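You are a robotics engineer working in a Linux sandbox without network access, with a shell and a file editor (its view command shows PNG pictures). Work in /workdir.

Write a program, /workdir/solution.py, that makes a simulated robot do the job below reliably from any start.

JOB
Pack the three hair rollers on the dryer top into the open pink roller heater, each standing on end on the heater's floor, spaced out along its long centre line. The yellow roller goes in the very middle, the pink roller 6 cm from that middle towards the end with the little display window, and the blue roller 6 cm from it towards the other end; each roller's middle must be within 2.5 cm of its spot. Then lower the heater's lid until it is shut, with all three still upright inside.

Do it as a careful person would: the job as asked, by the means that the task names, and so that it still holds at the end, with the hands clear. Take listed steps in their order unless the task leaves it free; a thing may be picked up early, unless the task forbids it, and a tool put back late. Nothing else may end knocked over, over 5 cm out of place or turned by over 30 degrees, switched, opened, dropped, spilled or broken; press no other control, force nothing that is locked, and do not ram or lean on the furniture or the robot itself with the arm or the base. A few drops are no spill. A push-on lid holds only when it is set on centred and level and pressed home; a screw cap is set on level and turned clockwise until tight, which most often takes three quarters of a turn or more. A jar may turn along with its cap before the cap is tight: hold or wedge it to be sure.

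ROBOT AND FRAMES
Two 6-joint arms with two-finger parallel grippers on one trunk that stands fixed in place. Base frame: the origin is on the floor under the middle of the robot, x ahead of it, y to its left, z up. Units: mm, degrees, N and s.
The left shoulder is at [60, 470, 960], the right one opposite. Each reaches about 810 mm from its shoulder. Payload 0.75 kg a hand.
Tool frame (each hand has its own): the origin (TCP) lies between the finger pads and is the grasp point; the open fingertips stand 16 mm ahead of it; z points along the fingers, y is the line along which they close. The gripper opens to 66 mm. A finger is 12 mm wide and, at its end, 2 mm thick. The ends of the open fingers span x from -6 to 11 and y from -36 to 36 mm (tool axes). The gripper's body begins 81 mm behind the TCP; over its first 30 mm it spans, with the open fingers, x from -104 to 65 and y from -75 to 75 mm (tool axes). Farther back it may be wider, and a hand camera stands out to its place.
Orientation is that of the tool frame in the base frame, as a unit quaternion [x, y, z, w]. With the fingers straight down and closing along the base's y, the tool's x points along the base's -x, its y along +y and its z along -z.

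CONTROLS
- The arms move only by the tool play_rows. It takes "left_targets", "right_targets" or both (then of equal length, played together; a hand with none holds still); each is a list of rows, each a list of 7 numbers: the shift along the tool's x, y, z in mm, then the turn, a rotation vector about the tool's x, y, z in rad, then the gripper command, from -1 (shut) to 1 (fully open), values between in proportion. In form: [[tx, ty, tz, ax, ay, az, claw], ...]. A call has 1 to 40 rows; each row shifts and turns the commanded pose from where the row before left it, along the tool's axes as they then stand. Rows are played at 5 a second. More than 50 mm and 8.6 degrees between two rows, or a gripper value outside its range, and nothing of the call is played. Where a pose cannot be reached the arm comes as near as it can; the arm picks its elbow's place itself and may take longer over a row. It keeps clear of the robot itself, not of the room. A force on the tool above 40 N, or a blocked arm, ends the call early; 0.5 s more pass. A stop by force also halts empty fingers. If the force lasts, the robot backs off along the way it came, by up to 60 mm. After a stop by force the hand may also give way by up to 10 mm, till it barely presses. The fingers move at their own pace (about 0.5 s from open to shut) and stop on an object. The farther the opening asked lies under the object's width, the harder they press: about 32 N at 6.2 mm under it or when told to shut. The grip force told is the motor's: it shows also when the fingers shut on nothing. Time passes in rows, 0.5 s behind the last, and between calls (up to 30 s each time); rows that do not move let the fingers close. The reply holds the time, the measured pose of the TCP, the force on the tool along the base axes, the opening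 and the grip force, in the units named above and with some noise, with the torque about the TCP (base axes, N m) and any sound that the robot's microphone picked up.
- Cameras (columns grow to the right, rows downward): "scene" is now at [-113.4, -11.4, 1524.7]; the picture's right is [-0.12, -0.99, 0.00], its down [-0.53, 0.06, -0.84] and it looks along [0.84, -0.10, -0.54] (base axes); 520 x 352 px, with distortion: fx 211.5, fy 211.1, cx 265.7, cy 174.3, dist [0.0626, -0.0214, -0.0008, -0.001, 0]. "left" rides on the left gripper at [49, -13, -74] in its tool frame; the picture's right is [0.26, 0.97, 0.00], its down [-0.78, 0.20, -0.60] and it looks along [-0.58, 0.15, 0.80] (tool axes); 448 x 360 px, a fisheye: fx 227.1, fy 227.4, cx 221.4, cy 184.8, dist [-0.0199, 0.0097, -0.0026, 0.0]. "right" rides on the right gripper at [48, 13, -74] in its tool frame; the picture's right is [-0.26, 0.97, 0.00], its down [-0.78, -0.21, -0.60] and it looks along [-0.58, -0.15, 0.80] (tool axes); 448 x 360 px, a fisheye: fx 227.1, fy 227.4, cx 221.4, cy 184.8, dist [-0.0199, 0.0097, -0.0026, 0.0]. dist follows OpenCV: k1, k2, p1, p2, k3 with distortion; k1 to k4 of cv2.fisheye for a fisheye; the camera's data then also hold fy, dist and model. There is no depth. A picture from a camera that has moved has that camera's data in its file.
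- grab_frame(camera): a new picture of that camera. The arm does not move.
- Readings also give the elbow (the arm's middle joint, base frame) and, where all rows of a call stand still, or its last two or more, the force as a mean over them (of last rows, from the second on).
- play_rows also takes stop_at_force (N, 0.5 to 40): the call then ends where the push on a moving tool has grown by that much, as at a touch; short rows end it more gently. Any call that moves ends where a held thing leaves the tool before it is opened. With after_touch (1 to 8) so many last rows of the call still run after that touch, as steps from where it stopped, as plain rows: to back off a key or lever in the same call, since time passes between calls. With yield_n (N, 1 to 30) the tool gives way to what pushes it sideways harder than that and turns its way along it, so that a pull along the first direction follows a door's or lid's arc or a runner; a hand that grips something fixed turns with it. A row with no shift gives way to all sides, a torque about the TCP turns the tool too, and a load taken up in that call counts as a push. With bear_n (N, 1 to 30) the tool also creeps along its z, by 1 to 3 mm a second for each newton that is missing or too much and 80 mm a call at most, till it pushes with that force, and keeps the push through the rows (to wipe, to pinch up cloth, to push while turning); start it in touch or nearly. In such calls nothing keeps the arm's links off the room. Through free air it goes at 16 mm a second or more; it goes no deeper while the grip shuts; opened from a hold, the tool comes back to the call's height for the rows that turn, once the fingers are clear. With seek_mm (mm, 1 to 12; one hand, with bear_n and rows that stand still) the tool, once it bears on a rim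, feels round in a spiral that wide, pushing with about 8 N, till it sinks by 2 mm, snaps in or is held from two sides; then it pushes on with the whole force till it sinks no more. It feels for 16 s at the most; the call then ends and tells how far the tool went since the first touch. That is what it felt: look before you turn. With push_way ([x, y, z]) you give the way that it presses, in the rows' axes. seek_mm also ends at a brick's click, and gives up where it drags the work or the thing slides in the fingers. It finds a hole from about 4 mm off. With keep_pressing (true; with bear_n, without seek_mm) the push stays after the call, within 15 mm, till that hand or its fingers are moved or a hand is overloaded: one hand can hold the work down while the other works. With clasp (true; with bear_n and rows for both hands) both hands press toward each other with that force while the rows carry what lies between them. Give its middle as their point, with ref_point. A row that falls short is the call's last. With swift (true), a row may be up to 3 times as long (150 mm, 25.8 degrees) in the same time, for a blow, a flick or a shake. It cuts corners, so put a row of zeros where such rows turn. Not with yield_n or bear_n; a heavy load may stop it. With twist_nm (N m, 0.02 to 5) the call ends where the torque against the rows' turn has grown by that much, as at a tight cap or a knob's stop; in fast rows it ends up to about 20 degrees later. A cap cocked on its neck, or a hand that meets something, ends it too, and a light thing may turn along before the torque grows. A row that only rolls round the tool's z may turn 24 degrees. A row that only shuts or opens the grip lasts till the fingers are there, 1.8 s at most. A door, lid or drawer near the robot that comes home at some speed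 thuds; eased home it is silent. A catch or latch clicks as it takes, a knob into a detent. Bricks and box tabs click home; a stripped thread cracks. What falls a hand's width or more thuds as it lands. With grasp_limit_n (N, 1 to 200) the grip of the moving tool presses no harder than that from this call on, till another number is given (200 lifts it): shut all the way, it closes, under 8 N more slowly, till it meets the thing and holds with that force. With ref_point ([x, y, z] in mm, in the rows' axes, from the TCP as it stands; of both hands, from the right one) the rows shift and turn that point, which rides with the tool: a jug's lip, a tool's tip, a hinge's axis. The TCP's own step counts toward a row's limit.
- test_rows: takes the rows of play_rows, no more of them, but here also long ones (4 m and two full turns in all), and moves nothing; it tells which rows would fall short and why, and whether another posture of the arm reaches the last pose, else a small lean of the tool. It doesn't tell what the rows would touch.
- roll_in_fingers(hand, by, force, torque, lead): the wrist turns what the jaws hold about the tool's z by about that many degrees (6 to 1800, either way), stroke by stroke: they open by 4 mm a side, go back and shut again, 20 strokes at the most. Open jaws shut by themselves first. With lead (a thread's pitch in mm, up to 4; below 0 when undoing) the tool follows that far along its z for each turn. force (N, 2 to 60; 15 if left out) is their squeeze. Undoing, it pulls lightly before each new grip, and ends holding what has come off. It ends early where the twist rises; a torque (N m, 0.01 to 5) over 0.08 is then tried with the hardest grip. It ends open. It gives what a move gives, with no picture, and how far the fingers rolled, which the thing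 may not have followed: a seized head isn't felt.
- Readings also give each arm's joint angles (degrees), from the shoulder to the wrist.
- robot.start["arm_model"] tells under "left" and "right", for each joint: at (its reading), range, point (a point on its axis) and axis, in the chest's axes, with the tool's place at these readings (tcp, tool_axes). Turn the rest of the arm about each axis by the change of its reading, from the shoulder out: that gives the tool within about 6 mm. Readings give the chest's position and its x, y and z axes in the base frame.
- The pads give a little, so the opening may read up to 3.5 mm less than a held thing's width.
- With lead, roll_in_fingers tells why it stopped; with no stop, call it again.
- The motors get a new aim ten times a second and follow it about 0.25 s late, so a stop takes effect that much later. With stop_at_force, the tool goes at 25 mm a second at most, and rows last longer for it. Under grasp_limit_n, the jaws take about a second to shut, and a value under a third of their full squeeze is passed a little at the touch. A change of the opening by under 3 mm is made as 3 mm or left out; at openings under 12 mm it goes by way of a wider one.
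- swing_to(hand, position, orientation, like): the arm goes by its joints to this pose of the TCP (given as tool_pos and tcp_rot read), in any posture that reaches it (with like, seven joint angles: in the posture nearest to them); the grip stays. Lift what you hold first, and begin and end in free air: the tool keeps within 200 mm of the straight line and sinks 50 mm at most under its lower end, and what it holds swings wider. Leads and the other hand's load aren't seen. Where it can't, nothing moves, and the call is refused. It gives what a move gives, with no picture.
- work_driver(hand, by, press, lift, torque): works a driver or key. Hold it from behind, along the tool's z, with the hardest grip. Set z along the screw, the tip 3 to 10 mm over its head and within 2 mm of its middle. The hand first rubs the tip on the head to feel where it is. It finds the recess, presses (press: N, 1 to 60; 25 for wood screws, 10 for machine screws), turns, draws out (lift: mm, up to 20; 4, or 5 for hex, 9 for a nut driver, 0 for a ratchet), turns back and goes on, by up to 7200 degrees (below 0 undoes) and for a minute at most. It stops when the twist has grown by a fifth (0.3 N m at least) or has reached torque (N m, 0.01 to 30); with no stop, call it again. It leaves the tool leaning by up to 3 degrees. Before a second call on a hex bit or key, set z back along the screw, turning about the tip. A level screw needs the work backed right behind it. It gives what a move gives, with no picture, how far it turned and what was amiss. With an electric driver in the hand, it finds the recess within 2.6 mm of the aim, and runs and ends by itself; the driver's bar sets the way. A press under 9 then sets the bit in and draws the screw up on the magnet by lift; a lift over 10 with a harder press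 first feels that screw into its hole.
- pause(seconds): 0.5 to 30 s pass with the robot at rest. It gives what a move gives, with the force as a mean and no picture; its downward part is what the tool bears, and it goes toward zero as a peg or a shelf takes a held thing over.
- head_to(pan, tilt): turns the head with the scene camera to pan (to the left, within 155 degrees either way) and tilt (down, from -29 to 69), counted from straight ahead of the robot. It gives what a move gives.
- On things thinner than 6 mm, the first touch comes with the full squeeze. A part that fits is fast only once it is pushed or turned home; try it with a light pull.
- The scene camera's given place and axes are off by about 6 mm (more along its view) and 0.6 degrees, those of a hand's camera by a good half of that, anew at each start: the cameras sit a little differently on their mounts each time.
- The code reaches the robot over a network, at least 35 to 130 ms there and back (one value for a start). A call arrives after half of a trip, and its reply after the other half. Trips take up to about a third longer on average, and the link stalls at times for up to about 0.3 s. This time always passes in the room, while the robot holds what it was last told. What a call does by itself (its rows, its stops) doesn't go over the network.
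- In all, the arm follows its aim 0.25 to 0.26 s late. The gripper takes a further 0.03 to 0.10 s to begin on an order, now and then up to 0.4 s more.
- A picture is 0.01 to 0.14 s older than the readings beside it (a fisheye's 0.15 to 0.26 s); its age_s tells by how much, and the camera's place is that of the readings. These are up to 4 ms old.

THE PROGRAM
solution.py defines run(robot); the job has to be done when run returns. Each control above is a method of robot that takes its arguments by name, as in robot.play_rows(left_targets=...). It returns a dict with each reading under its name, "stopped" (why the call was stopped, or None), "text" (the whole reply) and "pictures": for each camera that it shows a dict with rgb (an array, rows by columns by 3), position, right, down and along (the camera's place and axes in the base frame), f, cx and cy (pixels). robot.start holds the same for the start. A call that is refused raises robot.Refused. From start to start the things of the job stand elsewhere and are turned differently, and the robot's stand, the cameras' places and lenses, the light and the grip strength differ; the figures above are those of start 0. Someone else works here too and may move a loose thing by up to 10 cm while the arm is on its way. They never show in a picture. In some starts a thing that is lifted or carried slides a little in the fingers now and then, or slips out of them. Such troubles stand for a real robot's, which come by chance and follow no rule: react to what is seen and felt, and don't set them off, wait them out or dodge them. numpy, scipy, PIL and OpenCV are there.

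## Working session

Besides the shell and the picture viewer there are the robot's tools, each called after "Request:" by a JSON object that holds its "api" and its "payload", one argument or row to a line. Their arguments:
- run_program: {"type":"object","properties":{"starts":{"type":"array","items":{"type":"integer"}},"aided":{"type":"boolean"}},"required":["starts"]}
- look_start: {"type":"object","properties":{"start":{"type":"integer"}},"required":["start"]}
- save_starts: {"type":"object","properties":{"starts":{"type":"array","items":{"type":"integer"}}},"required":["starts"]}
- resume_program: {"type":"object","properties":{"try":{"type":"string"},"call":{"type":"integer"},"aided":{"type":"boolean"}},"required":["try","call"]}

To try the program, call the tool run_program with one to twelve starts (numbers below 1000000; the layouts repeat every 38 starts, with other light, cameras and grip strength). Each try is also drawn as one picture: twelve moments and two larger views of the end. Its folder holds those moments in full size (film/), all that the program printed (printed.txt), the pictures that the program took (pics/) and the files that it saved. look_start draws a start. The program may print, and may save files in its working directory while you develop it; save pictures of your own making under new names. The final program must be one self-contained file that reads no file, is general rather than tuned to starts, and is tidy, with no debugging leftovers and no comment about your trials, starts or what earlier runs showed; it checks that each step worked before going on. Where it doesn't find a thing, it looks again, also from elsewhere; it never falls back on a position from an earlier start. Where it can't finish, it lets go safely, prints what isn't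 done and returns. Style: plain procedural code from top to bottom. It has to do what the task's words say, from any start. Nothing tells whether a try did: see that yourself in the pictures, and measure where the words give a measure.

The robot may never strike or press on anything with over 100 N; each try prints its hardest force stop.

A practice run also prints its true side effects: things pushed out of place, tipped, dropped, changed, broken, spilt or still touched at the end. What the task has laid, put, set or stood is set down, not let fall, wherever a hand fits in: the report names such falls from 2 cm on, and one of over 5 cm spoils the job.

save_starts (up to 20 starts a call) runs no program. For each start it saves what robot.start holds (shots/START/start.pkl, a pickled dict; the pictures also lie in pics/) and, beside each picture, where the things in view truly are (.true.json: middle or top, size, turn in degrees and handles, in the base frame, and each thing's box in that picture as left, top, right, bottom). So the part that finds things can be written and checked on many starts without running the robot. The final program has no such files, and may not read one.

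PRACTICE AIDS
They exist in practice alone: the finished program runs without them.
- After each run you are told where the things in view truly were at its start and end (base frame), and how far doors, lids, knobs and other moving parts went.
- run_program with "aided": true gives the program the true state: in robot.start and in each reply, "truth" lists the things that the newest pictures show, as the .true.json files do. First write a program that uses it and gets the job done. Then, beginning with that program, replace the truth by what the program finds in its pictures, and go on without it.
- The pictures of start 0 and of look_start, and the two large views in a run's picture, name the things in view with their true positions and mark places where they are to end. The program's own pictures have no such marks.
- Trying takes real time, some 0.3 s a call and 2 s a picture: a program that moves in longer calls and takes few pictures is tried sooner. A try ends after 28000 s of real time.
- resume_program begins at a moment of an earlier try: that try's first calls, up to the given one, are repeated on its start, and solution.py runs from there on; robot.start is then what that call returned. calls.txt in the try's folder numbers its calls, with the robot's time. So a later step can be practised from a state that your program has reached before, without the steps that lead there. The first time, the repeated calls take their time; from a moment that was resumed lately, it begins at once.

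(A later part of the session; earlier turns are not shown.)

```bash
cd /workdir && cat src/c_vision.py src/d_look.py
```

```text
# ---------------------------------------------------------------- pictures

def view_of(picture):
    """A camera: its lens, its place and, as columns, the picture's right, down and along."""
    axes = np.array([picture["right"], picture["down"], picture["along"]], float).T
    return {"lens": picture, "at": np.array(picture["position"], float), "axes": axes}


def placed(view, origin, axes):
    """The same camera when the frame it is given in stands at origin with these axes."""
    return {"lens": view["lens"], "at": origin + axes @ view["at"], "axes": axes @ view["axes"]}


def project(view, points):
    lens, k = view["lens"], view["lens"]["dist"]
    c = (points - view["at"]) @ view["axes"]
    if lens["model"] == "fisheye":
        radius = np.hypot(c[:, 0], c[:, 1]) + 1e-9
        t = np.arctan2(radius, c[:, 2])
        flat = c[:, :2] * (t * np.polyval([k[3], k[2], k[1], k[0], 1], t * t) / radius)[:, None]
    else:
        a, b = np.clip(c[:, :2] / np.maximum(c[:, 2:], 1e-6), -1.6, 1.6).T
        r2 = a * a + b * b
        scale = np.polyval([k[4], k[1], k[0], 1], r2)
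        flat = np.c_[a * scale + 2 * k[2] * a * b + k[3] * (r2 + 2 * a * a),
                     b * scale + k[2] * (r2 + 2 * b * b) + 2 * k[3] * a * b]
    return flat * [lens["f"], lens["fy"]] + [lens["cx"], lens["cy"]]


def pixel_rays(view):
    """The direction in which each pixel looks."""
    lens, k = view["lens"], view["lens"]["dist"]
    rows, columns = np.indices(lens["rgb"].shape[:2])
    x, y = (columns - lens["cx"]) / lens["f"], (rows - lens["cy"]) / lens["fy"]
    if lens["model"] == "fisheye":
        t = radius = np.hypot(x, y) + 1e-9
        for _ in range(5):
            t = radius / np.polyval([k[3], k[2], k[1], k[0], 1], t * t)
        rays = np.dstack([x * np.sin(t) / radius, y * np.sin(t) / radius, np.cos(t)])
    else:
        a, b = x, y
        for _ in range(6):
            r2 = a * a + b * b
            scale = np.polyval([k[4], k[1], k[0], 1], r2)
            a, b = ((x - 2 * k[2] * a * b - k[3] * (r2 + 2 * a * a)) / scale,
                    (y - k[2] * (r2 + 2 * b * b) - 2 * k[3] * a * b) / scale)
        rays = unit(np.dstack([a, b, np.ones_like(a)]))
    return rays @ view["axes"].T


def at_height(eye, rays, z):
    return eye + rays * ((z - eye[2]) / np.minimum(rays[..., 2:], -1e-3))


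def ray_hits(eye, rays, box):
    """In lengths of each ray, how far it goes before it enters the box (inf if never)."""
    origin, axes, low, high = box
    start, way = (eye - origin) @ axes, rays @ axes + 1e-12
    a, b = (low - start) / way, (high - start) / way
    enter, leave = np.minimum(a, b).max(-1), np.maximum(a, b).min(-1)
    return np.where((enter < leave) & (leave > 0), enter, np.inf)


def sample(image, pixels):
    return map_coordinates(image, [pixels[..., 1], pixels[..., 0]], output=float, order=1)


def blur(image, sigma):
    return cv2.GaussianBlur(image.astype(np.float32), (0, 0), sigma)


def grow(mask, size):
    return cv2.dilate(mask.astype(np.uint8), np.ones((size, size), np.uint8)) > 0


def white_of(pixels):
    """The commonest colour among bright pixels, or None if there are too few."""
    pixels = pixels[(pixels.max(1) < 250) & (pixels.min(1) > 70)].astype(float)
    if len(pixels) < 2000:
        return None
    chroma = np.log(pixels[:, [0, 2]] / pixels[:, [1]])
    mode = np.median(chroma, axis=0)
    for width in (0.1, 0.06, 0.04, 0.04):
        mode = np.average(chroma, 0, np.exp(-((chroma - mode) ** 2).sum(1) / (2 * width ** 2)) + 1e-12)
    return np.exp([mode[0], 0, mode[1]])


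def tint_masks(image):
    """For each roller the pixels of its colour, out to where its tint has fallen by half."""
    smooth, masks = blur(image, 0.9), {}
    top = smooth.max(2)
    tint = (smooth[..., [0, 2]] - smooth[..., [1]]) / (top[..., None] + 3)
    for colour, (typical, spread, weights) in TINTS.items():
        strength = tint @ weights
        core = (np.linalg.norm(tint - typical, axis=2) < spread) & (strength > 0.62) & (top > 30)
        core = cv2.morphologyEx(core.astype(np.uint8), cv2.MORPH_OPEN, np.ones((3, 3), np.uint8))
        masks[colour] = grow(core, 5) & (strength > 0.52) & (top > 22)
    return masks


def pinkness(image):
    return np.clip(image @ [1, -1.5, 0.5] / (blur(image[..., 1], 4) + 15), -0.08, 0.35)


def blobs(mask, least):
    """The mask's largest patches."""
    count, labels, stats, _ = cv2.connectedComponentsWithStats(grow(mask, 3).astype(np.uint8))
    order = sorted(range(1, count), key=lambda k: -stats[k, cv2.CC_STAT_AREA])
    return [patch for patch in (mask & (labels == k) for k in order[:3]) if patch.sum() >= least]


def finger_mask(camera, gap):
    mask = np.zeros(camera["lens"]["rgb"].shape[:2], np.uint8)
    for side in (-1, 1):
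        pixels = project(camera, finger_points(round(gap)) * [1, side, 1])
        cv2.fillConvexPoly(mask, cv2.convexHull(pixels.round().astype(np.int32)), 1)
    return mask > 0


@lru_cache(maxsize=None)
def heater_edges(lid):
    """Rows along the heater's edges: point, direction, both faces' normals, rounding, box."""
    rows = []
    for index, (origin, axes, low, high) in enumerate(heater_boxes(lid)):
        for k, a, b in product(range(3), (-1, 1), (-1, 1)):
            i, j = [other for other in range(3) if other != k]
            rounding = (10.6 if k == 2 else 2.3 if b > 0 else 3.8, 6.4, 1.0, 1.0)[index]
            for along in np.arange(low[k] + 7, high[k] - 6, 7.0):
                point = np.zeros(3)
                point[k] = along
                point[i] = (high if a > 0 else low)[i] - a * rounding
                point[j] = (high if b > 0 else low)[j] - b * rounding
                rows.append(np.r_[origin + axes @ point, axes[:, k], a * axes[:, i], b * axes[:, j], rounding, index])
    for (along, across, k), side in product(((X, Y, 0), (Y, X, 1)), (-1, 1)):
        for step in np.arange(3 - DISPLAY_HALF[k], DISPLAY_HALF[k] - 2, 5.8):
            point = DISPLAY + step * along + side * DISPLAY_HALF[1 - k] * across
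            rows.append(np.r_[point, along, -side * across, -side * across, 0, -1])
    for angle in range(0, 360, 24):
        outward, along, _ = spin(Z, angle).T
        rows.append(np.r_[BUTTON + BUTTON_RADIUS * outward, along, -outward, -outward, 0, -1])
    return np.array(rows)


def heater_outline(view, lid):
    """Points where pink meets something else in this view, with their tangents and outward ways."""
    edges, eye = heater_edges(lid), view["at"]
    points, tangents, first, second = (edges[:, k:k + 3] for k in (0, 3, 6, 9))
    rounding, owner = edges[:, 12:13], edges[:, 13]
    sight = unit(points - eye)
    outward = unit(np.cross(tangents, sight))
    outward *= np.sign((outward * (first + second)).sum(1, keepdims=True))
    points = points + rounding * outward
    shown = np.where(owner >= 0, (sight * first).sum(1) * (sight * second).sum(1) < 0, sight[:, 2] < -0.3)
    beside = points + outward * 4 * np.linalg.norm(points - eye, axis=1, keepdims=True) / view["lens"]["f"]
    for index, box in enumerate(heater_boxes(lid)):
        unhidden = ray_hits(eye, points - eye, box) > 0.97
        against_room = np.isinf(ray_hits(eye, beside - eye, box))
        shown &= np.where(owner >= 0, (owner == index) | (unhidden & against_room), unhidden | (index == 1))
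    return points[shown], tangents[shown], outward[shown]


def finger_outline(view, gap):
    """The same for the two straight edges of each finger that stand against the room."""
    points, tangents, outward = [], [], []
    for side, (tip, root) in product((-1, 1), (((8, 3.3, 14), (16, 20.5, -26)), ((-2.7, 0.3, 14), (-16.9, 4.2, -26)))):
        tip, root, core = (np.array([tip, root, (-2, 10, -20)]) + Y * gap / 2) * [1, side, 1]
        normal = unit(np.cross(root - tip, tip - view["at"]))
        points += list(np.linspace(tip, root, 13)[1:])
        tangents += [unit(root - tip)] * 12
        outward += [normal * np.sign(normal @ (tip - core))] * 12
    return np.array(points), np.array(tangents), np.array(outward)


def outline_pixels(view, outline, usable):
    """The outline's points that fall on usable pixels, those pixels and their outward normals."""
    points, tangents, outward = outline
    pixels = project(view, points)
    normals = unit((project(view, points + tangents) - pixels)[:, ::-1] * [-1, 1])
    normals *= np.sign((normals * (project(view, points + outward) - pixels)).sum(1, keepdims=True))
    keep = sample(usable, pixels) > 0.9
    return points[keep], pixels[keep], normals[keep]


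def nearest_edges(image, usable, pixels, normals, reach):
    """Along each normal, the place where the image falls most steeply, and how clear that is."""
    steps = np.arange(-reach - 1, reach + 1.01, 0.5)
    line = pixels[:, None] + normals[:, None] * steps[:, None]
    sideways = (normals[:, ::-1] * [-2, 2])[:, None]
    profile = sum(sample(image, line + k * sideways) for k in (-1, 0, 1)) / 3
    known = sample(usable, line) > 0.9
    fall = (profile[:, :-4] - profile[:, 4:]) * (known[:, :-4] & known[:, 4:])
    steps = steps[2:-2]
    best = np.clip(np.argmax(fall * np.exp(-0.5 * (steps / reach) ** 2), axis=1), 1, len(steps) - 2)
    a, b, c = (fall[np.arange(len(best)), best + k] for k in (-1, 0, 1))
    shift = steps[best] + 0.5 * np.clip(0.5 * (a - c) / np.minimum(a - 2 * b + c, -1e-6), -1, 1)
    return pixels + normals * shift[:, None], np.clip((b - 0.015) / 0.05, 0, 1)


def pixel_slopes(view_at, state, points):
    """How the points' pixels change with each number of the state."""
    here = project(view_at(state), points)
    return np.stack([(project(view_at(state + step), points) - here) / 0.01
                     for step in 0.01 * np.eye(len(state))], axis=-1)


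def rough_fit(image, usable, view_at, outline_of, state, doubt):
    """Searches the ways in which the state is most in doubt for the best match of the outline."""
    view = view_at(state)
    points, pixels, normals = outline_pixels(view, outline_of(view), usable)
    root = np.linalg.cholesky(doubt)
    slopes = pixel_slopes(view_at, state, points) @ root
    _, sizes, ways = np.linalg.svd(slopes.reshape(-1, len(state)), full_matrices=False)
    counts = np.minimum(np.round(0.7 * sizes / np.sqrt(len(points))), 14)[:4].astype(int)
    counts[2:] = np.minimum(counts[2:], 3)
    grid = np.array(list(product(*[np.arange(-n, n + 1) * 2.5 / (n + 0.5) for n in counts])))
    tries = grid @ ways[:len(counts)]
    smooth = blur(image * usable, 2.5) / (blur(usable, 2.5) + 1e-3)
    down, right = np.gradient(smooth) * usable
    moved = pixels + np.einsum("pij,tj->tpi", slopes, tries)
    falls = -(sample(right, moved) * normals[:, 0] + sample(down, moved) * normals[:, 1])
    best = np.argmax(np.clip(falls, -0.01, 0.025).mean(1) - 0.0002 * (grid ** 2).sum(1))
    return state + root @ tries[best], smooth


def fit_outline(image, usable, view_at, outline_of, state, doubt):
    """Refines a state till its outline lies on the image's edges.

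    Returns the state, its covariance, how many points lie on an edge and how many are in view.
    """
    usable = usable.astype(np.float32)
    if len(outline_pixels(view_at(state), outline_of(view_at(state)), usable)[0]) < 20:
        return state, doubt, 0, 0
    fitted, smooth = rough_fit(image, usable, view_at, outline_of, state, doubt)
    sharp, prior = blur(image, 0.8), np.linalg.inv(doubt)
    for reach, spread in ((12, 5), (9, 3.5), (7, 2.5), (5, 1.8), (4, 1.3), (3, 1), (3, 0.8)):
        view = view_at(fitted)
        points, pixels, normals = outline_pixels(view, outline_of(view), usable)
        if len(points) < 12:
            return state, doubt, 0, 0
        targets, weights = nearest_edges(smooth if reach > 8 else sharp, usable, pixels, normals, reach)
        slopes = np.einsum("pij,pi->pj", pixel_slopes(view_at, fitted, points), normals)
        for _ in range(3):
            misses = ((project(view_at(fitted), points) - targets) * normals).sum(1)
            trust = weights / (1 + (misses / spread) ** 2) ** 2 / (2 * spread) ** 2
            covariance = np.linalg.inv(prior + slopes.T @ (slopes * trust[:, None]))
            fitted = fitted - covariance @ (slopes.T @ (trust * misses) + prior @ (fitted - state))
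    return fitted, covariance, int(((weights > 0.3) & (np.abs(misses) < 1.5)).sum()), len(points)


def fit_lid(image, usable, view, sigma):
    """The lid's angle at which the heater's outline lies best on the image's edges."""
    usable = usable.astype(np.float32)
    down, right = np.gradient(blur(image * usable, sigma) / (blur(usable, sigma) + 1e-3)) * usable

    def match(angle):
        _, pixels, normals = outline_pixels(view, heater_outline(view, angle), usable)
        falls = -sigma * (sample(right, pixels) * normals[:, 0] + sample(down, pixels) * normals[:, 1])
        return (np.clip(falls, 0, 0.04) - 0.015).sum()

    note("  lid scan", *["%d:%.2f" % (a, match(a)) for a in (0, 2, 4, 6, 8, 10, 12, 15, 20, 40, 70, 100)])  #DBG
    return max(range(LID_OPEN + 3), key=match)


def fit_roller(view, rays, hidden, screens, centre, axis, doubt):
    """Fits a roller's hull to the rays of a patch's border, starting from a centre and an axis.

    doubt holds the freedom of the centre and of the axis' turn along each of the frame's axes. Where
    the hull is hidden or behind one of the screens, the patch only has to stay inside it. Returns
    the roller, the miss in pixels, the share of the outline that was seen and the centre's doubt.
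    """
    eye, focal, doubt = view["at"], view["lens"]["f"], np.array(doubt, float)
    frame = swing(Z, unit(rays.mean(0)))
    angles = np.linspace(0, 2 * np.pi, 32, endpoint=False)
    ways = np.array([np.cos(angles), np.sin(angles)])

    def extents(directions):
        local = directions @ frame
        return focal * local[:, :2] / np.maximum(local[:, 2:], 1e-3) @ ways

    def roller(change):
        return centre + change[:3] * doubt[:3], spin(change[3:] * doubt[3:], 1) @ axis

    def misses(change):
        beyond = extents(roller_rims(*roller(change)) - eye).max(0) - measured
        return np.where(seen, beyond, np.minimum(beyond, 0))

    measured, change = extents(rays).max(0) + 0.3, np.zeros(6)
    for spread in (3.0, 1.0, 0.7):
        rims = roller_rims(*roller(change))
        corners = rims[extents(rims - eye).argmax(0)]
        seen = sample(1.0 - hidden, project(view, corners)) > 0.9
        for box in screens:
            seen &= ray_hits(eye, corners - eye, box) > 1
        fit = least_squares(lambda c: np.r_[np.arcsinh(misses(c) / spread), c], change, method="lm", max_nfev=150)
        change = fit.x
    miss = np.sqrt((misses(change) @ misses(change) + change @ change) / max(seen.sum(), 1))
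    vague = np.sqrt(np.diag(np.linalg.inv(fit.jac.T @ fit.jac))[:3] @ doubt[:3] ** 2)
    return roller(change), miss, seen.mean(), vague


# ---------------------------------------------------------------- finding things

def border_rays(patch, rays):
    return rays[patch & grow(~patch, 3)]


def in_tub(centre):
    return abs(centre[0]) < 50 and abs(centre[1]) < 95


def on_dryer(centre):
    beside_heater = box_distance(centre[:2], np.array([-95, -100]), np.array([55, 100])) > 5
    return beside_heater and box_distance(centre, *np.array(WORKSPACE)) < 0


def shift_of(before, after):
    """How far a roller's ends have moved."""
    tilt = np.linalg.norm(np.cross(before[1], after[1]))
    return np.linalg.norm(after[0] - before[0]) + tilt * ROLLER_LENGTH / 2


def screens(job, standing=True):
    """The boxes that can hide a roller: the heater's walls, ledge and lid, and the shades."""
    boxes = [(low - 2, high + 2) for low, high in HEATER_PARTS[[0, 1, 2, 3, 5]]] + SHADES * standing
    return [(np.zeros(3), np.eye(3), *np.array(box)) for box in boxes] + heater_boxes(job["lid"])[2:]


def find_roller(job, view, rays, patch, hidden):
    """The roller that a patch shows and the doubt about its place, or None. Standing is likelier."""
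    farthest = 1.1 * view["lens"]["f"] * np.sqrt(2 * ROLLER_RADIUS * ROLLER_LENGTH / patch.sum())
    slack = 3.0 if farthest < 250 else 1.5
    postures = [(Z, ROLLER_LENGTH / 2, [80, 80, slack, slack / 3, slack / 3, 0])]
    postures += [(spin(Z, heading) @ X, ROLLER_RADIUS, [80, 80, slack, 0, 0, 60]) for heading in (0, 60, 120)]
    best, least, walls = None, 1.8, (obstacles(job)[0], [])
    for axis, height, doubt in postures:
        standing = axis is Z
        for floor, raised, allowed in ((0, 0, on_dryer), (TUB_FLOOR, 0.6 * height, in_tub)):
            way = at_height(view["at"], unit(rays[patch].mean(0)), floor + height + raised) - view["at"]
            guess = np.r_[(view["at"] + way * min(1, farthest / np.linalg.norm(way)))[:2], floor + height]
            if least < 0.9 or np.abs(guess[:2]).max() > (130 if floor else 520):
                continue
            (centre, lie), miss, share, vague = fit_roller(view, border_rays(patch, rays), hidden,
                                                           screens(job, standing), guess, axis, doubt)
            miss = miss if standing else 1.5 * miss + 0.3
            fits = allowed(centre) and (not floor or obstacle_distance(roller_rims(centre, lie), walls).min() > -7)
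            note("   try", patch.sum(), floor, axis, centre, lie.round(2), "%.2f %.2f %.1f" % (miss, share, vague), fits, level=2)  #DBG
            if miss < least and share > (0.25 if standing else 0.6) and fits:
                vague = 2 * vague + 0.01 * np.linalg.norm(centre - view["at"]) / share
                best, least = ((centre, Z if standing else lie), vague), miss
    return best


def note_rollers(job, view, masks, hidden):
    """Updates the places of the loose rollers that a picture shows, and returns their colours."""
    rays, seen = pixel_rays(view), []
    near = np.isfinite(ray_hits(view["at"], rays, (*job["room"], *np.array(WORKSPACE)))) & ~hidden
    for colour in sorted(set(SPOTS) - {arm["holds"] for arm in job["arms"].values()}):
        others = grow(np.any([mask for other, mask in masks.items() if other != colour], axis=0), 5)
        fits = (find_roller(job, view, rays, patch, hidden | others) for patch in blobs(masks[colour] & near, 25))
        found = next(filter(None, fits), None)
        if found is not None:
            (roller, vague), known = found, job["rollers"].get(colour)
            if known is None or vague < 1.3 * job["vague"][colour] or shift_of(known, roller) > 12 + 1.5 * vague:
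                job["rollers"][colour], job["vague"][colour] = roller, vague
            seen.append(colour)
            note("  saw", colour, roller[0], "" if roller[1] is Z else "LYING %s" % roller[1].round(2), "+-%.1f" % vague, "" if job["rollers"][colour] is roller else "(kept)")  #DBG
    return seen


def note_load(job, arm, view, mask, hidden):
    """Measures how the held roller sits in the fingers; where little of it shows, only if it has sunk."""
    tcp, tool, _ = true_pose(arm, arm["q"])
    before = tcp + tool @ arm["load"][0], tool @ arm["load"][1]
    freedoms = [([2, 2, 10, 1.5, 1.5, 1.5], 2.6), ([10, 10, 10, 25, 25, 25], 1.3)]
    for patch, (doubt, allowed) in product(blobs(mask & ~hidden, 400)[:1], freedoms):
        (centre, axis), miss, share, _ = fit_roller(view, border_rays(patch, pixel_rays(view)), hidden,
                                                    screens(job), *before, doubt)
        note("  load", "z %.0f" % before[0][2], "moved", centre - before[0], "tilt %.1f miss %.2f share %.2f" % (angle_between(axis, before[1]), miss, share))  #DBG
        swung, sunk = angle_between(axis, before[1]) > 6, before[0][2] - centre[2]
        if miss < allowed and share > 0.45:
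            arm["load"] = tool.T @ (centre - tcp), tool.T @ (axis if swung else before[1])
            (swung or sunk > 3) and note("  LOAD CHANGED")  #DBG
            return
        if miss < allowed and not swung:
            if share > 0.05 and sunk > 3:
                arm["load"] = arm["load"][0] - sunk * tool[2], arm["load"][1]
                note("  LOAD CHANGED")  #DBG
            return


def from_heater(view, heater):
    back = spin(Z, -heater[3])
    return placed(view, -back @ heater[:3], back)


def follow_heater(job, heater):
    """Carries what is known over into the heater's new frame, if the heater has been moved."""
    change = (heater - job.setdefault("heater", heater)) * [1, 1, 0, 1]
    if np.linalg.norm(change * [1, 1, 0, 2]) > 10:
        print("The heater has been moved.")
        origin, axes = -spin(Z, -heater[3]) @ change[:3], spin(Z, -change[3])
        job["heater"], job["room"] = heater, (origin + axes @ job["room"][0], axes @ job["room"][1])
        for colour, (centre, axis) in job["rollers"].items():
            if not in_tub(centre):
                job["rollers"][colour] = origin + axes @ centre, Z if axis is Z else axes @ axis
        for arm in job["arms"].values():
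            arm["calibration"] = arm["calibration"] + np.r_[np.zeros(9), change]
            arm["doubt"] = arm["doubt"] + np.diag(CALIBRATION_JOLT ** 2)


def survey(job):
    """Finds the heater and the rollers with the head camera. Returns whether it found the heater."""
    picture = job["robot"].grab_frame(camera="scene")["pictures"]["scene"]
    view = view_of(picture)
    rays = pixel_rays(view)
    ground = at_height(view["at"], rays, DRYER_HEIGHT)
    ahead = (ground[..., 0] > 250) & (np.abs(ground[..., 1]) < 600)
    white = white_of(picture["rgb"][ahead & (ground[..., 0] < 900)])
    if white is None:
        return False
    image = picture["rgb"] / white
    masks, pink, dark = tint_masks(image), pinkness(image), blur(image.max(2), 1) < 30
    usable = ~grow(masks["blue"] | masks["yellow"] | dark, 3)
    for patch in blobs((blur(pink, 1.5) > 0.08) & ahead & (ground[..., 0] < 1300) & usable, 500):
        middle = at_height(view["at"], unit(rays[patch].mean(0)), DRYER_HEIGHT + TUB[1][2])
        fits = [fit_outline(pink, usable, lambda state: from_heater(view, state),
                            lambda v: heater_outline(v, job["lid"]),
                            np.r_[middle[:2], DRYER_HEIGHT, yaw], np.diag([25, 25, 4, 10.0]) ** 2)
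                for yaw in range(-80, 81, 20)]
        heater, _, matched, shown = max(fits, key=lambda fit: fit[2])
        note("scene", heater, matched, shown)  #DBG
        if matched > max(80, 0.7 * shown):
            follow_heater(job, heater)
            note_rollers(job, from_heater(view, heater), masks, grow(dark, 5))
            job["lost"] = False
            return True
    return False


def measure_mount(arm, picture):
    """Finds from the fingers' edges how far the hand camera sits off its given place."""
    camera = dict(arm["camera"], lens=picture)
    darkness = -0.35 * np.log(picture["rgb"].mean(2) + 60)
    mount, _, matched, shown = fit_outline(darkness, np.ones(darkness.shape), lambda s: placed(camera, s, np.eye(3)),
                                           lambda v: finger_outline(v, arm["gap"]), np.zeros(3), np.eye(3) * 2.8 ** 2)
    note("  mount", mount, matched, shown)  #DBG
    if matched > 0.6 * shown > 0:
        arm["mount"], arm["mount known"] = mount, True


def take_picture(job, arm):
    """A white-balanced hand picture, the camera in the tool's axes and the pixels that show nothing."""
    picture = job["robot"].grab_frame(camera=arm["hand"])["pictures"][arm["hand"]]
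    if not arm["mount known"] and arm["holds"] is None and arm["gap"] > 40:
        measure_mount(arm, picture)
    camera = placed(dict(arm["camera"], lens=picture), arm["mount"], np.eye(3))
    fingers = finger_mask(camera, arm["gap"])
    view = placed(camera, *true_pose(arm, arm["q"])[:2])
    rays = pixel_rays(view)
    ground = at_height(view["at"], rays, 0)
    heater = (np.zeros(3), np.eye(3), np.array([-110, -115, 0]), np.array([90, 115, 220]))
    bare = (np.abs(ground[..., :2] - [60, -100]) < [230, 330]).all(2) & np.isinf(ray_hits(view["at"], rays, heater))
    white = white_of(picture["rgb"][bare & ~fingers])
    if white is not None:
        arm["white"] = white
    return picture["rgb"] / arm["white"], camera, grow(fingers | (blur(picture["rgb"].max(2), 1.5) < 24), 5)


def look(job, arm, lid_moved=False):
    """Updates the arm's calibration, its load and the rollers' places. Returns what it saw."""
    image, camera, hidden = take_picture(job, arm)
    masks, pink, seen = tint_masks(image), pinkness(image), []
    dump("looks", DEBUG["n"] + 1, dict(arm), dict(job["rollers"]), camera, job["lid"])  #DBG
    usable = ~grow(np.any([hidden] + [patch for colour in SPOTS for patch in blobs(masks[colour], 40)], axis=0), 9)

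    def view_at(calibration):
        return placed(camera, *true_pose(arm, arm["q"], calibration)[:2])

    if lid_moved:
        job["lid"] = fit_lid(pink, usable, view_at(arm["calibration"]), 3.0)
    drift = np.diag(CALIBRATION_DRIFT ** 2) * np.clip(np.abs(arm["q"] - arm["looked from"]).max() / 20, 0.2, 2)
    for jolt, least, share in ((0, 25, 0.48), (1, 60, 0.75)):
        calibration, doubt, matched, shown = fit_outline(
            pink, usable, view_at, lambda view: heater_outline(view, job["lid"]),
            arm["calibration"], arm["doubt"] + drift + jolt * np.diag(CALIBRATION_JOLT ** 2))
        note("  look", arm["hand"], "JOLT" * jolt, "%d/%d" % (matched, shown), "shift", true_pose(arm, arm["q"], calibration)[0] - true_pose(arm, arm["q"])[0], "cal", calibration)  #DBG
        if matched > max(least, share * shown):
            arm["calibration"], arm["doubt"], arm["looked from"] = calibration, doubt, arm["q"]
            seen.append("heater")
        if seen or shown < 60:
            break
    else:
        before = job["heater"]
        job["lost"] = not survey(job) or job["heater"] is not before
    view = view_at(arm["calibration"])
    if lid_moved and "heater" in seen:
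        job["lid"] = fit_lid(pink, usable, view, 1.2)
        note("  LID", job["lid"])  #DBG
    if arm["holds"] is not None:
        note_load(job, arm, view, masks[arm["holds"]], hidden)
    if job["lid"] > 60 and not job["lost"]:
        seen += note_rollers(job, view, masks, hidden)
    draw(job, arm, image, camera, view, usable)  #DBG
    return seen
```

```bash
cd /workdir && cat src/e_move.py src/f_plan.py
```

```text
# ---------------------------------------------------------------- moving

def joints_of(reply, hand):
    """An arm's joint readings, counted as forward() counts them."""
    waist, shoulder, _, elbow, roll, pitch, twist = reply[hand + "_joint angles"]
    side = -1 if hand == "left" else 1
    return np.array([side * waist, shoulder + ELBOW_OFFSET, elbow - ELBOW_OFFSET, side * roll, pitch, side * twist])


def new_arm(start, hand, heater):
    q = joints_of(start, hand)
    tcp, tool, _ = forward(hand, q)
    return {"hand": hand, "q": q, "home": q, "way": np.zeros(6), "lead": LEAD, "lead doubt": np.diag(LEAD_DOUBT ** 2),
            "sent": (tcp + [-0.7, 0, 2.5], spin(Y, -0.45) @ tool), "learnt at": tcp,
            "gap": start[hand + "_finger_gap"], "claw": 1.0, "holds": None, "load": None,
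            "camera": placed(view_of(start["pictures"][hand]), -tool.T @ tcp, tool.T),
            "mount": np.zeros(3), "mount known": False, "calibrated": False, "white": np.array([1.1, 1.0, 0.93]),
            "calibration": np.r_[np.zeros(9), heater], "doubt": np.diag(CALIBRATION_DOUBT ** 2), "looked from": q}


def lead_terms(hand, q, way):
    """Turns sags and frictions into each joint's lead. The shoulder's grow as the arm stretches."""
    tcp, tool, _ = forward(hand, q)
    stretch = (np.hypot(*(tcp - 100 * tool[:, 2] - SHOULDERS[hand])[:2]) / 550 - 1) * np.eye(6)[1]
    return np.c_[np.diag(1 + 1.3 * stretch), np.diag(way * (1 + 0.7 * stretch))]


def learn_lead(arm, command, moved, distance):
    """Kalman update of the leads and of the commanded pose, from the joints that have just moved."""
    hand, tcp = arm["hand"], forward(arm["hand"], command)[0]
    carry = np.eye(18)
    carry[12:15, 15:] = np.radians(np.cross(np.eye(3), arm["learnt at"] - tcp))
    doubt = carry @ arm["lead doubt"] @ carry.T + np.diag(LEAD_DRIFT ** 2 * np.repeat([distance / 20, 1], [12, 6]))
    terms, to_joints = lead_terms(hand, arm["q"], arm["way"]), np.linalg.inv(jacobian(hand, command))
    noise = (to_joints * np.repeat([0.54, 0.115], 3) ** 2 @ to_joints.T + np.diag([0.065, 0.13, 0.1, 0.065, 0.065, 0.065]) ** 2)
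    slopes, surprise = np.c_[terms, -to_joints][moved], (command - arm["q"] - terms @ arm["lead"])[moved]
    gain = doubt @ slopes.T @ np.linalg.inv(slopes @ doubt @ slopes.T + noise[moved][:, moved])
    change = gain @ surprise
    arm["lead"], arm["lead doubt"], arm["learnt at"] = arm["lead"] + change[:12], doubt - gain @ slopes @ doubt, tcp
    arm["sent"] = arm["sent"][0] + change[12:15], spin(change[15:], 1) @ arm["sent"][1]


def play(job, arm, rows, **options):
    """Plays rows with the claw as it is and takes in the readings. Returns why it stopped, or None."""
    hand = arm["hand"]
    rows = [[float(v) for v in (*row, arm["claw"])] for row in rows]
    for first in range(0, len(rows), 40):
        reply = job["robot"].play_rows(**{hand + "_targets": rows[first:first + 40]}, **options)
        arm["q"], arm["gap"] = joints_of(reply, hand), reply[hand + "_finger_gap"]
        job["last"] = reply  #DBG
        "heard" in reply["text"] and note("HEARD", reply["text"].split("heard")[1][:60])  #DBG
        if reply["stopped"]:
            note("STOPPED", reply["stopped"][:70], reply["time"], arm["q"], reply[hand + "_contact_force"])  #DBG
            arm["way"] = np.zeros(6)
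            arm["sent"] = forward(hand, arm["q"] + lead_terms(hand, arm["q"], arm["way"]) @ arm["lead"])[:2]
            arm["lead doubt"] = arm["lead doubt"] + np.diag(np.repeat([0, 8, 1.5], [12, 3, 3]) ** 2)
            arm["learnt at"] = arm["sent"][0]
            return reply["stopped"]
    return None


def set_gap(job, arm, gap, **options):
    arm["claw"] = gap / 33.0 - 1
    play(job, arm, np.zeros((3, 6)), **options)
    note("  gap", gap, "->", arm["gap"], job["last"][arm["hand"] + "_grip_force"])  #DBG


def rows_to(arm, command):
    """Rows that take the commanded pose to that of a posture."""
    (tcp, tool), (next_tcp, next_tool, _) = arm["sent"], forward(arm["hand"], command)
    arm["sent"], turn = (next_tcp, next_tool), rotation_vector(tool.T @ next_tool)
    parts = int(max(np.linalg.norm(next_tcp - tcp) / 45, np.degrees(np.linalg.norm(turn)) / 8)) + 1
    return [np.r_[(next_tcp - tcp) @ tool @ cv2.Rodrigues(turn * part / parts)[0], turn] / parts for part in range(parts)]


def stairs(here, goal, way, pace):
    """Postures and ways, row by row, in which the shoulder and the elbow take turns to move.

    When these two move against each other on a stretched arm, their frictions add up to a force
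    reading that stops the call. The joint that raises the hand goes first; the other rests.
    """
    first, second = np.eye(6)[[1, 2] if way[1] < 0 else [2, 1]]
    postures = np.linspace(here, goal, int(abs(goal[2] - here[2]) * 12 / pace) + 2)
    for a, b in zip(postures, postures[1:]):
        half = b + (a - b) * second
        yield from [(q, way * (1 - second)) for q in (a, half, half)]
        yield from [(q, way * (1 - first)) for q in (half, b)]


def move(job, arm, path, pace=25.0, touching=False):
    """Goes through a list of postures, `pace` mm a row. Returns whether it got through unstopped.

    A joint only follows once its command leads it by its friction, so that lead is added in
    whichever way the joint has to go.
    """
    hand, start, here = arm["hand"], arm["q"], arm["q"]
    rows, turned_at, leading = [], start, None
    for goal in path:
        way = np.where(np.abs(goal - here) > 0.06, np.sign(goal - here), arm["way"])
        turned_at = np.where(way == arm["way"], turned_at, here)
        length = np.linalg.norm(forward(hand, goal)[0] - forward(hand, here)[0])
        steps = int(max(length, 5 * np.abs(goal - here).max()) / pace) + 1
        postures = np.linspace(here, goal, steps + 1)
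        for a, b in zip(postures, postures[1:]):
            if way[1] * way[2] < 0 and min(a[2], b[2]) < STRETCHED_ELBOW:
                strides = list(stairs(a, b, way, pace))
            else:
                strides = [(b, way)] if np.all(way == leading) else [(a, way), (b, way)]
            for q, leading in strides:
                rows += rows_to(arm, q + lead_terms(hand, q, leading) @ arm["lead"])
        arm["way"], here = way, goal
    command = here + lead_terms(hand, here, arm["way"]) @ arm["lead"]
    if play(job, arm, rows + [np.zeros(6)] * 2):
        return False
    note("  move", hand, len(rows), "t", job["last"]["time"], "at", true_pose(arm, arm["q"])[0], "err", true_pose(arm, arm["q"])[0] - true_pose(arm, here)[0], "dq", (arm["q"] - here).round(2).tolist(), "gap", arm["gap"], "F", job["last"][hand + "_contact_force"])  #DBG
    dump("moves", hand, arm["sent"], start, turned_at, arm["q"], here, command - here, arm["way"], touching, job["last"][hand + "_tool_pos"], job["last"][hand + "_tcp_rot"], job["last"][hand + "_contact_force"])  #DBG
    moved = arm["way"] * (arm["q"] - turned_at) > 0.12
    if moved.any() and not touching:
        learn_lead(arm, command, moved, np.abs(here - start).max())
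    return True


def settle(job, arm, goal, tolerance=(1.8, 1.8, 3.0)):
    """Repeats small moves till the TCP has come to rest at the goal, within a tolerance for each axis."""
    wanted, wanted_tool, _ = true_pose(arm, goal)
    for _ in range(3):
        tcp, tool, _ = true_pose(arm, arm["q"])
        miss = np.r_[spin(Z, arm["calibration"][12]) @ (wanted - tcp), np.degrees(rotation_vector(wanted_tool @ tool.T))]
        if np.linalg.norm(miss[:3] / tolerance) < 1:
            break
        slopes = jacobian(arm["hand"], arm["q"])
        step = np.linalg.solve(slopes.T @ slopes + 0.7 * np.eye(6), slopes.T @ miss)
        if not move(job, arm, [arm["q"] + step], pace=8):
            return False
    return True


def straight(arm, start, end, tool, give=0):
    """Postures along a straight line, without its start, or None if it is out of reach."""
    steps = int(np.linalg.norm(end - start) / 15) + 2
    path = [joints_for(arm, tcp, tool, give) for tcp in np.linspace(start, end, steps)[1:]]
    return None if any(q is None for q in path) else path


def is_clear(arm, route, things, enough):
    """Whether there is this much room all along a route."""
    return all(clearance(arm, q, arm["gap"], things, arm["load"]) >= enough for a, b in zip(route, route[1:])
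               for q in np.linspace(a, b, int(np.abs((b - a) * [1, 1, 1, 0.4, 0.5, 0.3]).max() / 1.5) + 2)[1:])


def travel(job, arm, goal, margin=22):
    """Goes to a posture by the shortest of a family of raised and drawn-back routes that is clear."""
    start, things = arm["q"], obstacles(job)
    tightest = min(clearance(arm, q, arm["gap"], things, arm["load"]) for q in (start, goal))
    routes = [[start, goal]]
    for rise, back, shares in product((0, 30, 60, 100, 160), (0, 40, 90, 160), ((0.5,), (0,), (1,), (0.2, 0.8), (0, 1))):
        route = [start]
        for share in shares:
            tcp, tool, _ = true_pose(arm, start + share * (goal - start))
            route.append(joints_for(arm, tcp + rise * Z - back * unit(tool[:, 2] * [1, 1, 0] + 0.2 * X), tool, 20))
        if all(q is not None for q in route):
            routes.append(route + [goal])
    routes.sort(key=lambda route: np.linalg.norm(np.diff([forward(arm["hand"], q)[0] for q in route], axis=0), axis=1).sum())
    for enough, route in product((min(margin, tightest - 2), min(margin / 3, tightest - 4)), routes):
        if is_clear(arm, route, things, enough):
            note("  travel", len(route) - 2, "vias, enough %.0f" % enough)  #DBG
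            return move(job, arm, route[1:])
    note("  NO ROUTE", tightest)  #DBG
    return False


# ---------------------------------------------------------------- choosing grasps and places

def load_at(lean):
    """Centre and upward axis, in the tool's axes, of a roller taken at this lean."""
    axis = aim(0, lean).T @ Z
    return GRIP_POINT - axis * (ROLLER_LENGTH / 2 - GRIP_DEPTHS[lean]), axis


def strain(path):
    """A penalty for postures near the ends of the joints' ranges."""
    spare = np.minimum(np.array(path) - JOINT_LOW, JOINT_HIGH - np.array(path)).min(0)
    return 0.25 * np.maximum([0, 4, 12, 10, 12, 10] - spare, 0).sum() + np.abs(path[0][3:]) @ [0.01, 0, 0.004]


def grasps(job, colour, roller, choices, step=3):
    """For each (hand, lean), the best way to take a roller: (score, tool axes, gap)."""
    (centre, axis), things, best = roller, obstacles(job, colour), {}
    for (hand, lean), end, heading in product(choices, (1,) if axis is Z else (1, -1), range(-180, 180, step)):
        arm, tool = job["arms"][hand], swing(Z, end * axis) @ aim(heading, lean)
        tcp = centre - tool @ load_at(lean)[0]
        path = [joints_for(arm, tcp, tool) if tool[2, 2] < -0.2 else None]
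        if path[0] is not None:
            path += [joints_for(arm, tcp - back * tool[:, 2], tool, back // 10) for back in (35, 80)]
        if any(q is None for q in path):
            continue
        for gap, room in ((PICK_GAP, 16.0), (NARROW_GAP, 5.0)):
            cost, least = strain(path[:1]) + 12 * abs(tool[2, 1]), best.get((hand, lean), (-np.inf,))[0]
            for q in path:
                if room > 1 and room - cost > least:
                    room = min(room, clearance(arm, q, gap, things))
            if room > 1 and room - cost > least:
                best[hand, lean] = room - cost, tool, gap
    return best


def standing_pose(load, place, heading, tilt):
    """TCP and tool axes that stand the load on a place, with the tool leaning `tilt` too much."""
    centre, axis = load
    tool = aim(0, np.degrees(np.arctan2(-axis[0], -axis[2])))
    tool = spin(Z, heading) @ spin(Y, -tilt) @ swing(tool @ axis, Z) @ tool
    lowest = (roller_rims(centre, axis) @ tool[2]).min()
    return np.r_[place[:2] - (tool @ centre)[:2], place[2] - lowest], tool


def hover_height(place):
    return TUB[1][2] - TUB_FLOOR + 15 if in_tub(place) else 45


def over(arm, tcp, tool, height):
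    """The posture at a height on the way down to a pose; higher up it lies a little nearer."""
    back = unit(tool[:, 2] * [1, 1, 0]) * 0.25 * max(height - 25, 0)
    return joints_for(arm, tcp + height * Z - back, tool, int(max(height - 10, 0) / 6))


def rate_setting(arm, load, setting, things, least):
    """The room on the way down to a place and out again, less the strain; -inf if under `least`."""
    tcp, tool = standing_pose(load, *setting)
    room, cost = AMPLE_ROOM, None
    for height in (0, 20, 45, 70, hover_height(setting[0])):
        q = over(arm, tcp, tool, height)
        if q is None:
            return -np.inf
        cost = strain([q]) if cost is None else cost
        if room - cost > least:
            held = (2 * ROLLER_RADIUS, things, load) if height else (RELEASE_GAP, things)
            room = min(room, clearance(arm, q, *held))
        if room < 1.5 or room - cost <= least:
            return -np.inf
    return room - cost


def best_setting(job, arm, colour, load, places, tilts=(0,)):
    """The best score and (place, heading, tilt) for standing a load on one of the (place, cost) pairs."""
    things, best = obstacles(job, colour), (-np.inf, None)
    for tilt, (place, cost), heading in product(tilts, places, sorted(range(-90, 91, 10), key=abs)):
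        cost += 0.08 * tilt ** 2
        if AMPLE_ROOM - cost > best[0]:
            score = rate_setting(arm, load, (place, heading, tilt), things, best[0] + cost) - cost
            if score > best[0]:
                best = score, (place, heading, tilt)
    return best


def tub_places(colour):
    """Places near a roller's spot, each with a cost for how far off it lies."""
    spot = SPOTS[colour]
    inward = -np.sign(spot[1]) * np.array([0, 4, 8, 11]) if spot[1] else (0, -4, 4)
    places = [(np.r_[spot + [x, y], TUB_FLOOR], 0.02 * (x * x + y * y)) for x, y in product((0, 5, 10), inward)]
    return sorted(places, key=lambda place: place[1])


def tub_scores(job, colour):
    """The (hand, lean) pairs that can stand the roller on its spot well enough, with their scores."""
    scores = {(hand, lean): best_setting(job, arm, colour, load_at(lean), tub_places(colour))[0]
              for (hand, arm), lean in product(job["arms"].items(), TUB_LEANS)}
    enough = min(max(scores.values()) - 1.5, 2.5)
    return {key: score for key, score in scores.items() if score > enough}


def staging_places(job, colour, fits, near):
    """Free places beside the heater from which a roller can be taken again and put in, with costs."""
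    things, places = obstacles(job, colour), []
    for x, y in product((-140, -85, -30, 25), (-225, -170, 170, 225)):
        centre = np.array([x, y, ROLLER_LENGTH / 2])
        if obstacle_distance(centre[None] + 30 * Z, things)[0] > 50:
            options = grasps(job, colour, (centre, Z), fits, 20)
            score = max((min(grasp[0], 10) + fits[key] for key, grasp in options.items()), default=0)
            places.append((np.array([x, y, 0.0]), 20 - score + 0.015 * np.linalg.norm(centre - near)))
    return sorted(places, key=lambda place: place[1])


def choose_grasp(job, colour):
    """(hand, lean, tool axes, gap): one that fits into the tub, else one for a regrasp."""
    roller, fits = job["rollers"][colour], tub_scores(job, colour)
    options = grasps(job, colour, roller, fits)
    scores = {key: 0.5 * grasp[0] + fits[key] for key, grasp in options.items() if grasp[0] > 4}
    if fits and not scores:
        options = grasps(job, colour, roller, product(SHOULDERS, GRIP_DEPTHS))
        places = staging_places(job, colour, fits, roller[0]) if options else []
        for (hand, lean), grasp in options.items():
            score, setting = best_setting(job, job["arms"][hand], colour, load_at(lean), places)
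            if setting is not None:
                scores[hand, lean] = grasp[0] + 0.3 * score + fits.get((hand, lean), -4)
    note("plan", colour, "fits", *["%s%d:%.0f" % (k[0][0], k[1], v) for k, v in fits.items()], "grasps", *["%s%d:%.0f" % (k[0][0], k[1], v[0]) for k, v in options.items()])  #DBG
    if not scores:
        return None
    key = max(scores, key=scores.get)
    return (*key, *options[key][1:])


def choose_setting(job, arm, aside=False):
    """(place, heading, tilt) for the held roller: its spot if that can be done, else beside the heater."""
    colour, tilts = arm["holds"], (0, 3, -3, 6, -6)
    score, setting = best_setting(job, arm, colour, arm["load"], tub_places(colour), tilts)
    if aside or score < 0:
        fits = tub_scores(job, colour)
        if aside or score < max(fits.values(), default=np.inf) - 4:
            places = staging_places(job, colour, fits, true_pose(arm, arm["q"])[0])
            score, setting = best_setting(job, arm, colour, arm["load"], places, tilts + (10, -10))
    note("setting %.1f" % score, setting)  #DBG
    return setting


def astride_lid(arm, angle, flip, slant, inset):
    """The posture with the fingertips either side of the lid, `inset` in from its side edge."""
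    side, axes = np.sign(SHOULDERS[arm["hand"]][1]), lid_axes(angle)
    along, across = axes @ [-np.sin(np.radians(slant)), -side * np.cos(np.radians(slant)), 0], flip * axes[:, 2]
    tool = np.c_[np.cross(across, along), across, along]
    edge = HINGE + axes @ [LID_HOLD, side * LID_PLATE[1][1], 0.5]
    return joints_for(arm, edge + inset * along - tool @ FINGERTIP, tool)


def choose_lowering(job, arms):
    """The arm and the postures that lead the lid down: coming in, along its arc, and drawing out."""
    best, things = (np.inf, None), obstacles(dict(job, lid=0))
    angles = np.linspace(job["lid"], 9, 13)
    for arm, flip, first, last in product(arms, (1, -1), (0, 15, 30), (0, 15, 30)):
        coming = [astride_lid(arm, angles[0], flip, first, inset) for inset in (-45, -15, 0, LID_INSET)]
        arc = [astride_lid(arm, angle, flip, slant, LID_INSET) for angle, slant in zip(angles, np.linspace(first, last, 13))]
        leaving = [astride_lid(arm, angle, flip, last, inset) for angle, inset in ((7.5, 7), (6.5, 0), (7, -12), (12, -45))]
        path = coming + arc + leaving
        if all(q is not None for q in path) and np.abs(np.diff(path, axis=0)).max() < 25:
            room = min(clearance(arm, q, LID_GAP, things) for q in coming + arc[:-2] + leaving[-1:])
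            cost = strain(path) + 0.02 * (first + last) + np.abs(arm["q"] - path[0]).max() / 100 - 0.3 * min(room, 12)
            note("  lowering", arm["hand"], flip, first, last, "room %.0f cost %.1f" % (room, cost), path[3], path[-4], level=2)  #DBG
            if room > 4 and cost < best[0]:
                best = cost, (arm, coming, arc, leaving)
    return best[1]


def choose_pressing(job):
    """The arm and the postures that bring shut fingertips down on the lid's front and past its shut height."""
    best, things = (np.inf, None), obstacles(dict(job, lid=0))
    for arm, heading, lean in product(job["arms"].values(), range(-60, 61, 20), (30, 45)):
        tool = aim(heading, lean)
        spot = np.array([-38, np.sign(SHOULDERS[arm["hand"]][1]) * 25, HINGE[2] + LID_PLATE[1][2]])
        tcp = np.r_[spot[:2] - (tool @ FINGERTIP)[:2], spot[2] - (finger_points(0) @ tool[2]).min()]
        path = [joints_for(arm, tcp + height * Z, tool) for height in (55, 30, 12, 0, -6)]
        if all(q is not None for q in path) and clearance(arm, path[2], 0, things) > 8:
            cost = strain(path) + 0.02 * lean + np.abs(arm["q"] - path[0]).max() / 40
            if cost < best[0]:
                best = cost, (arm, path)
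    return best[1]
```

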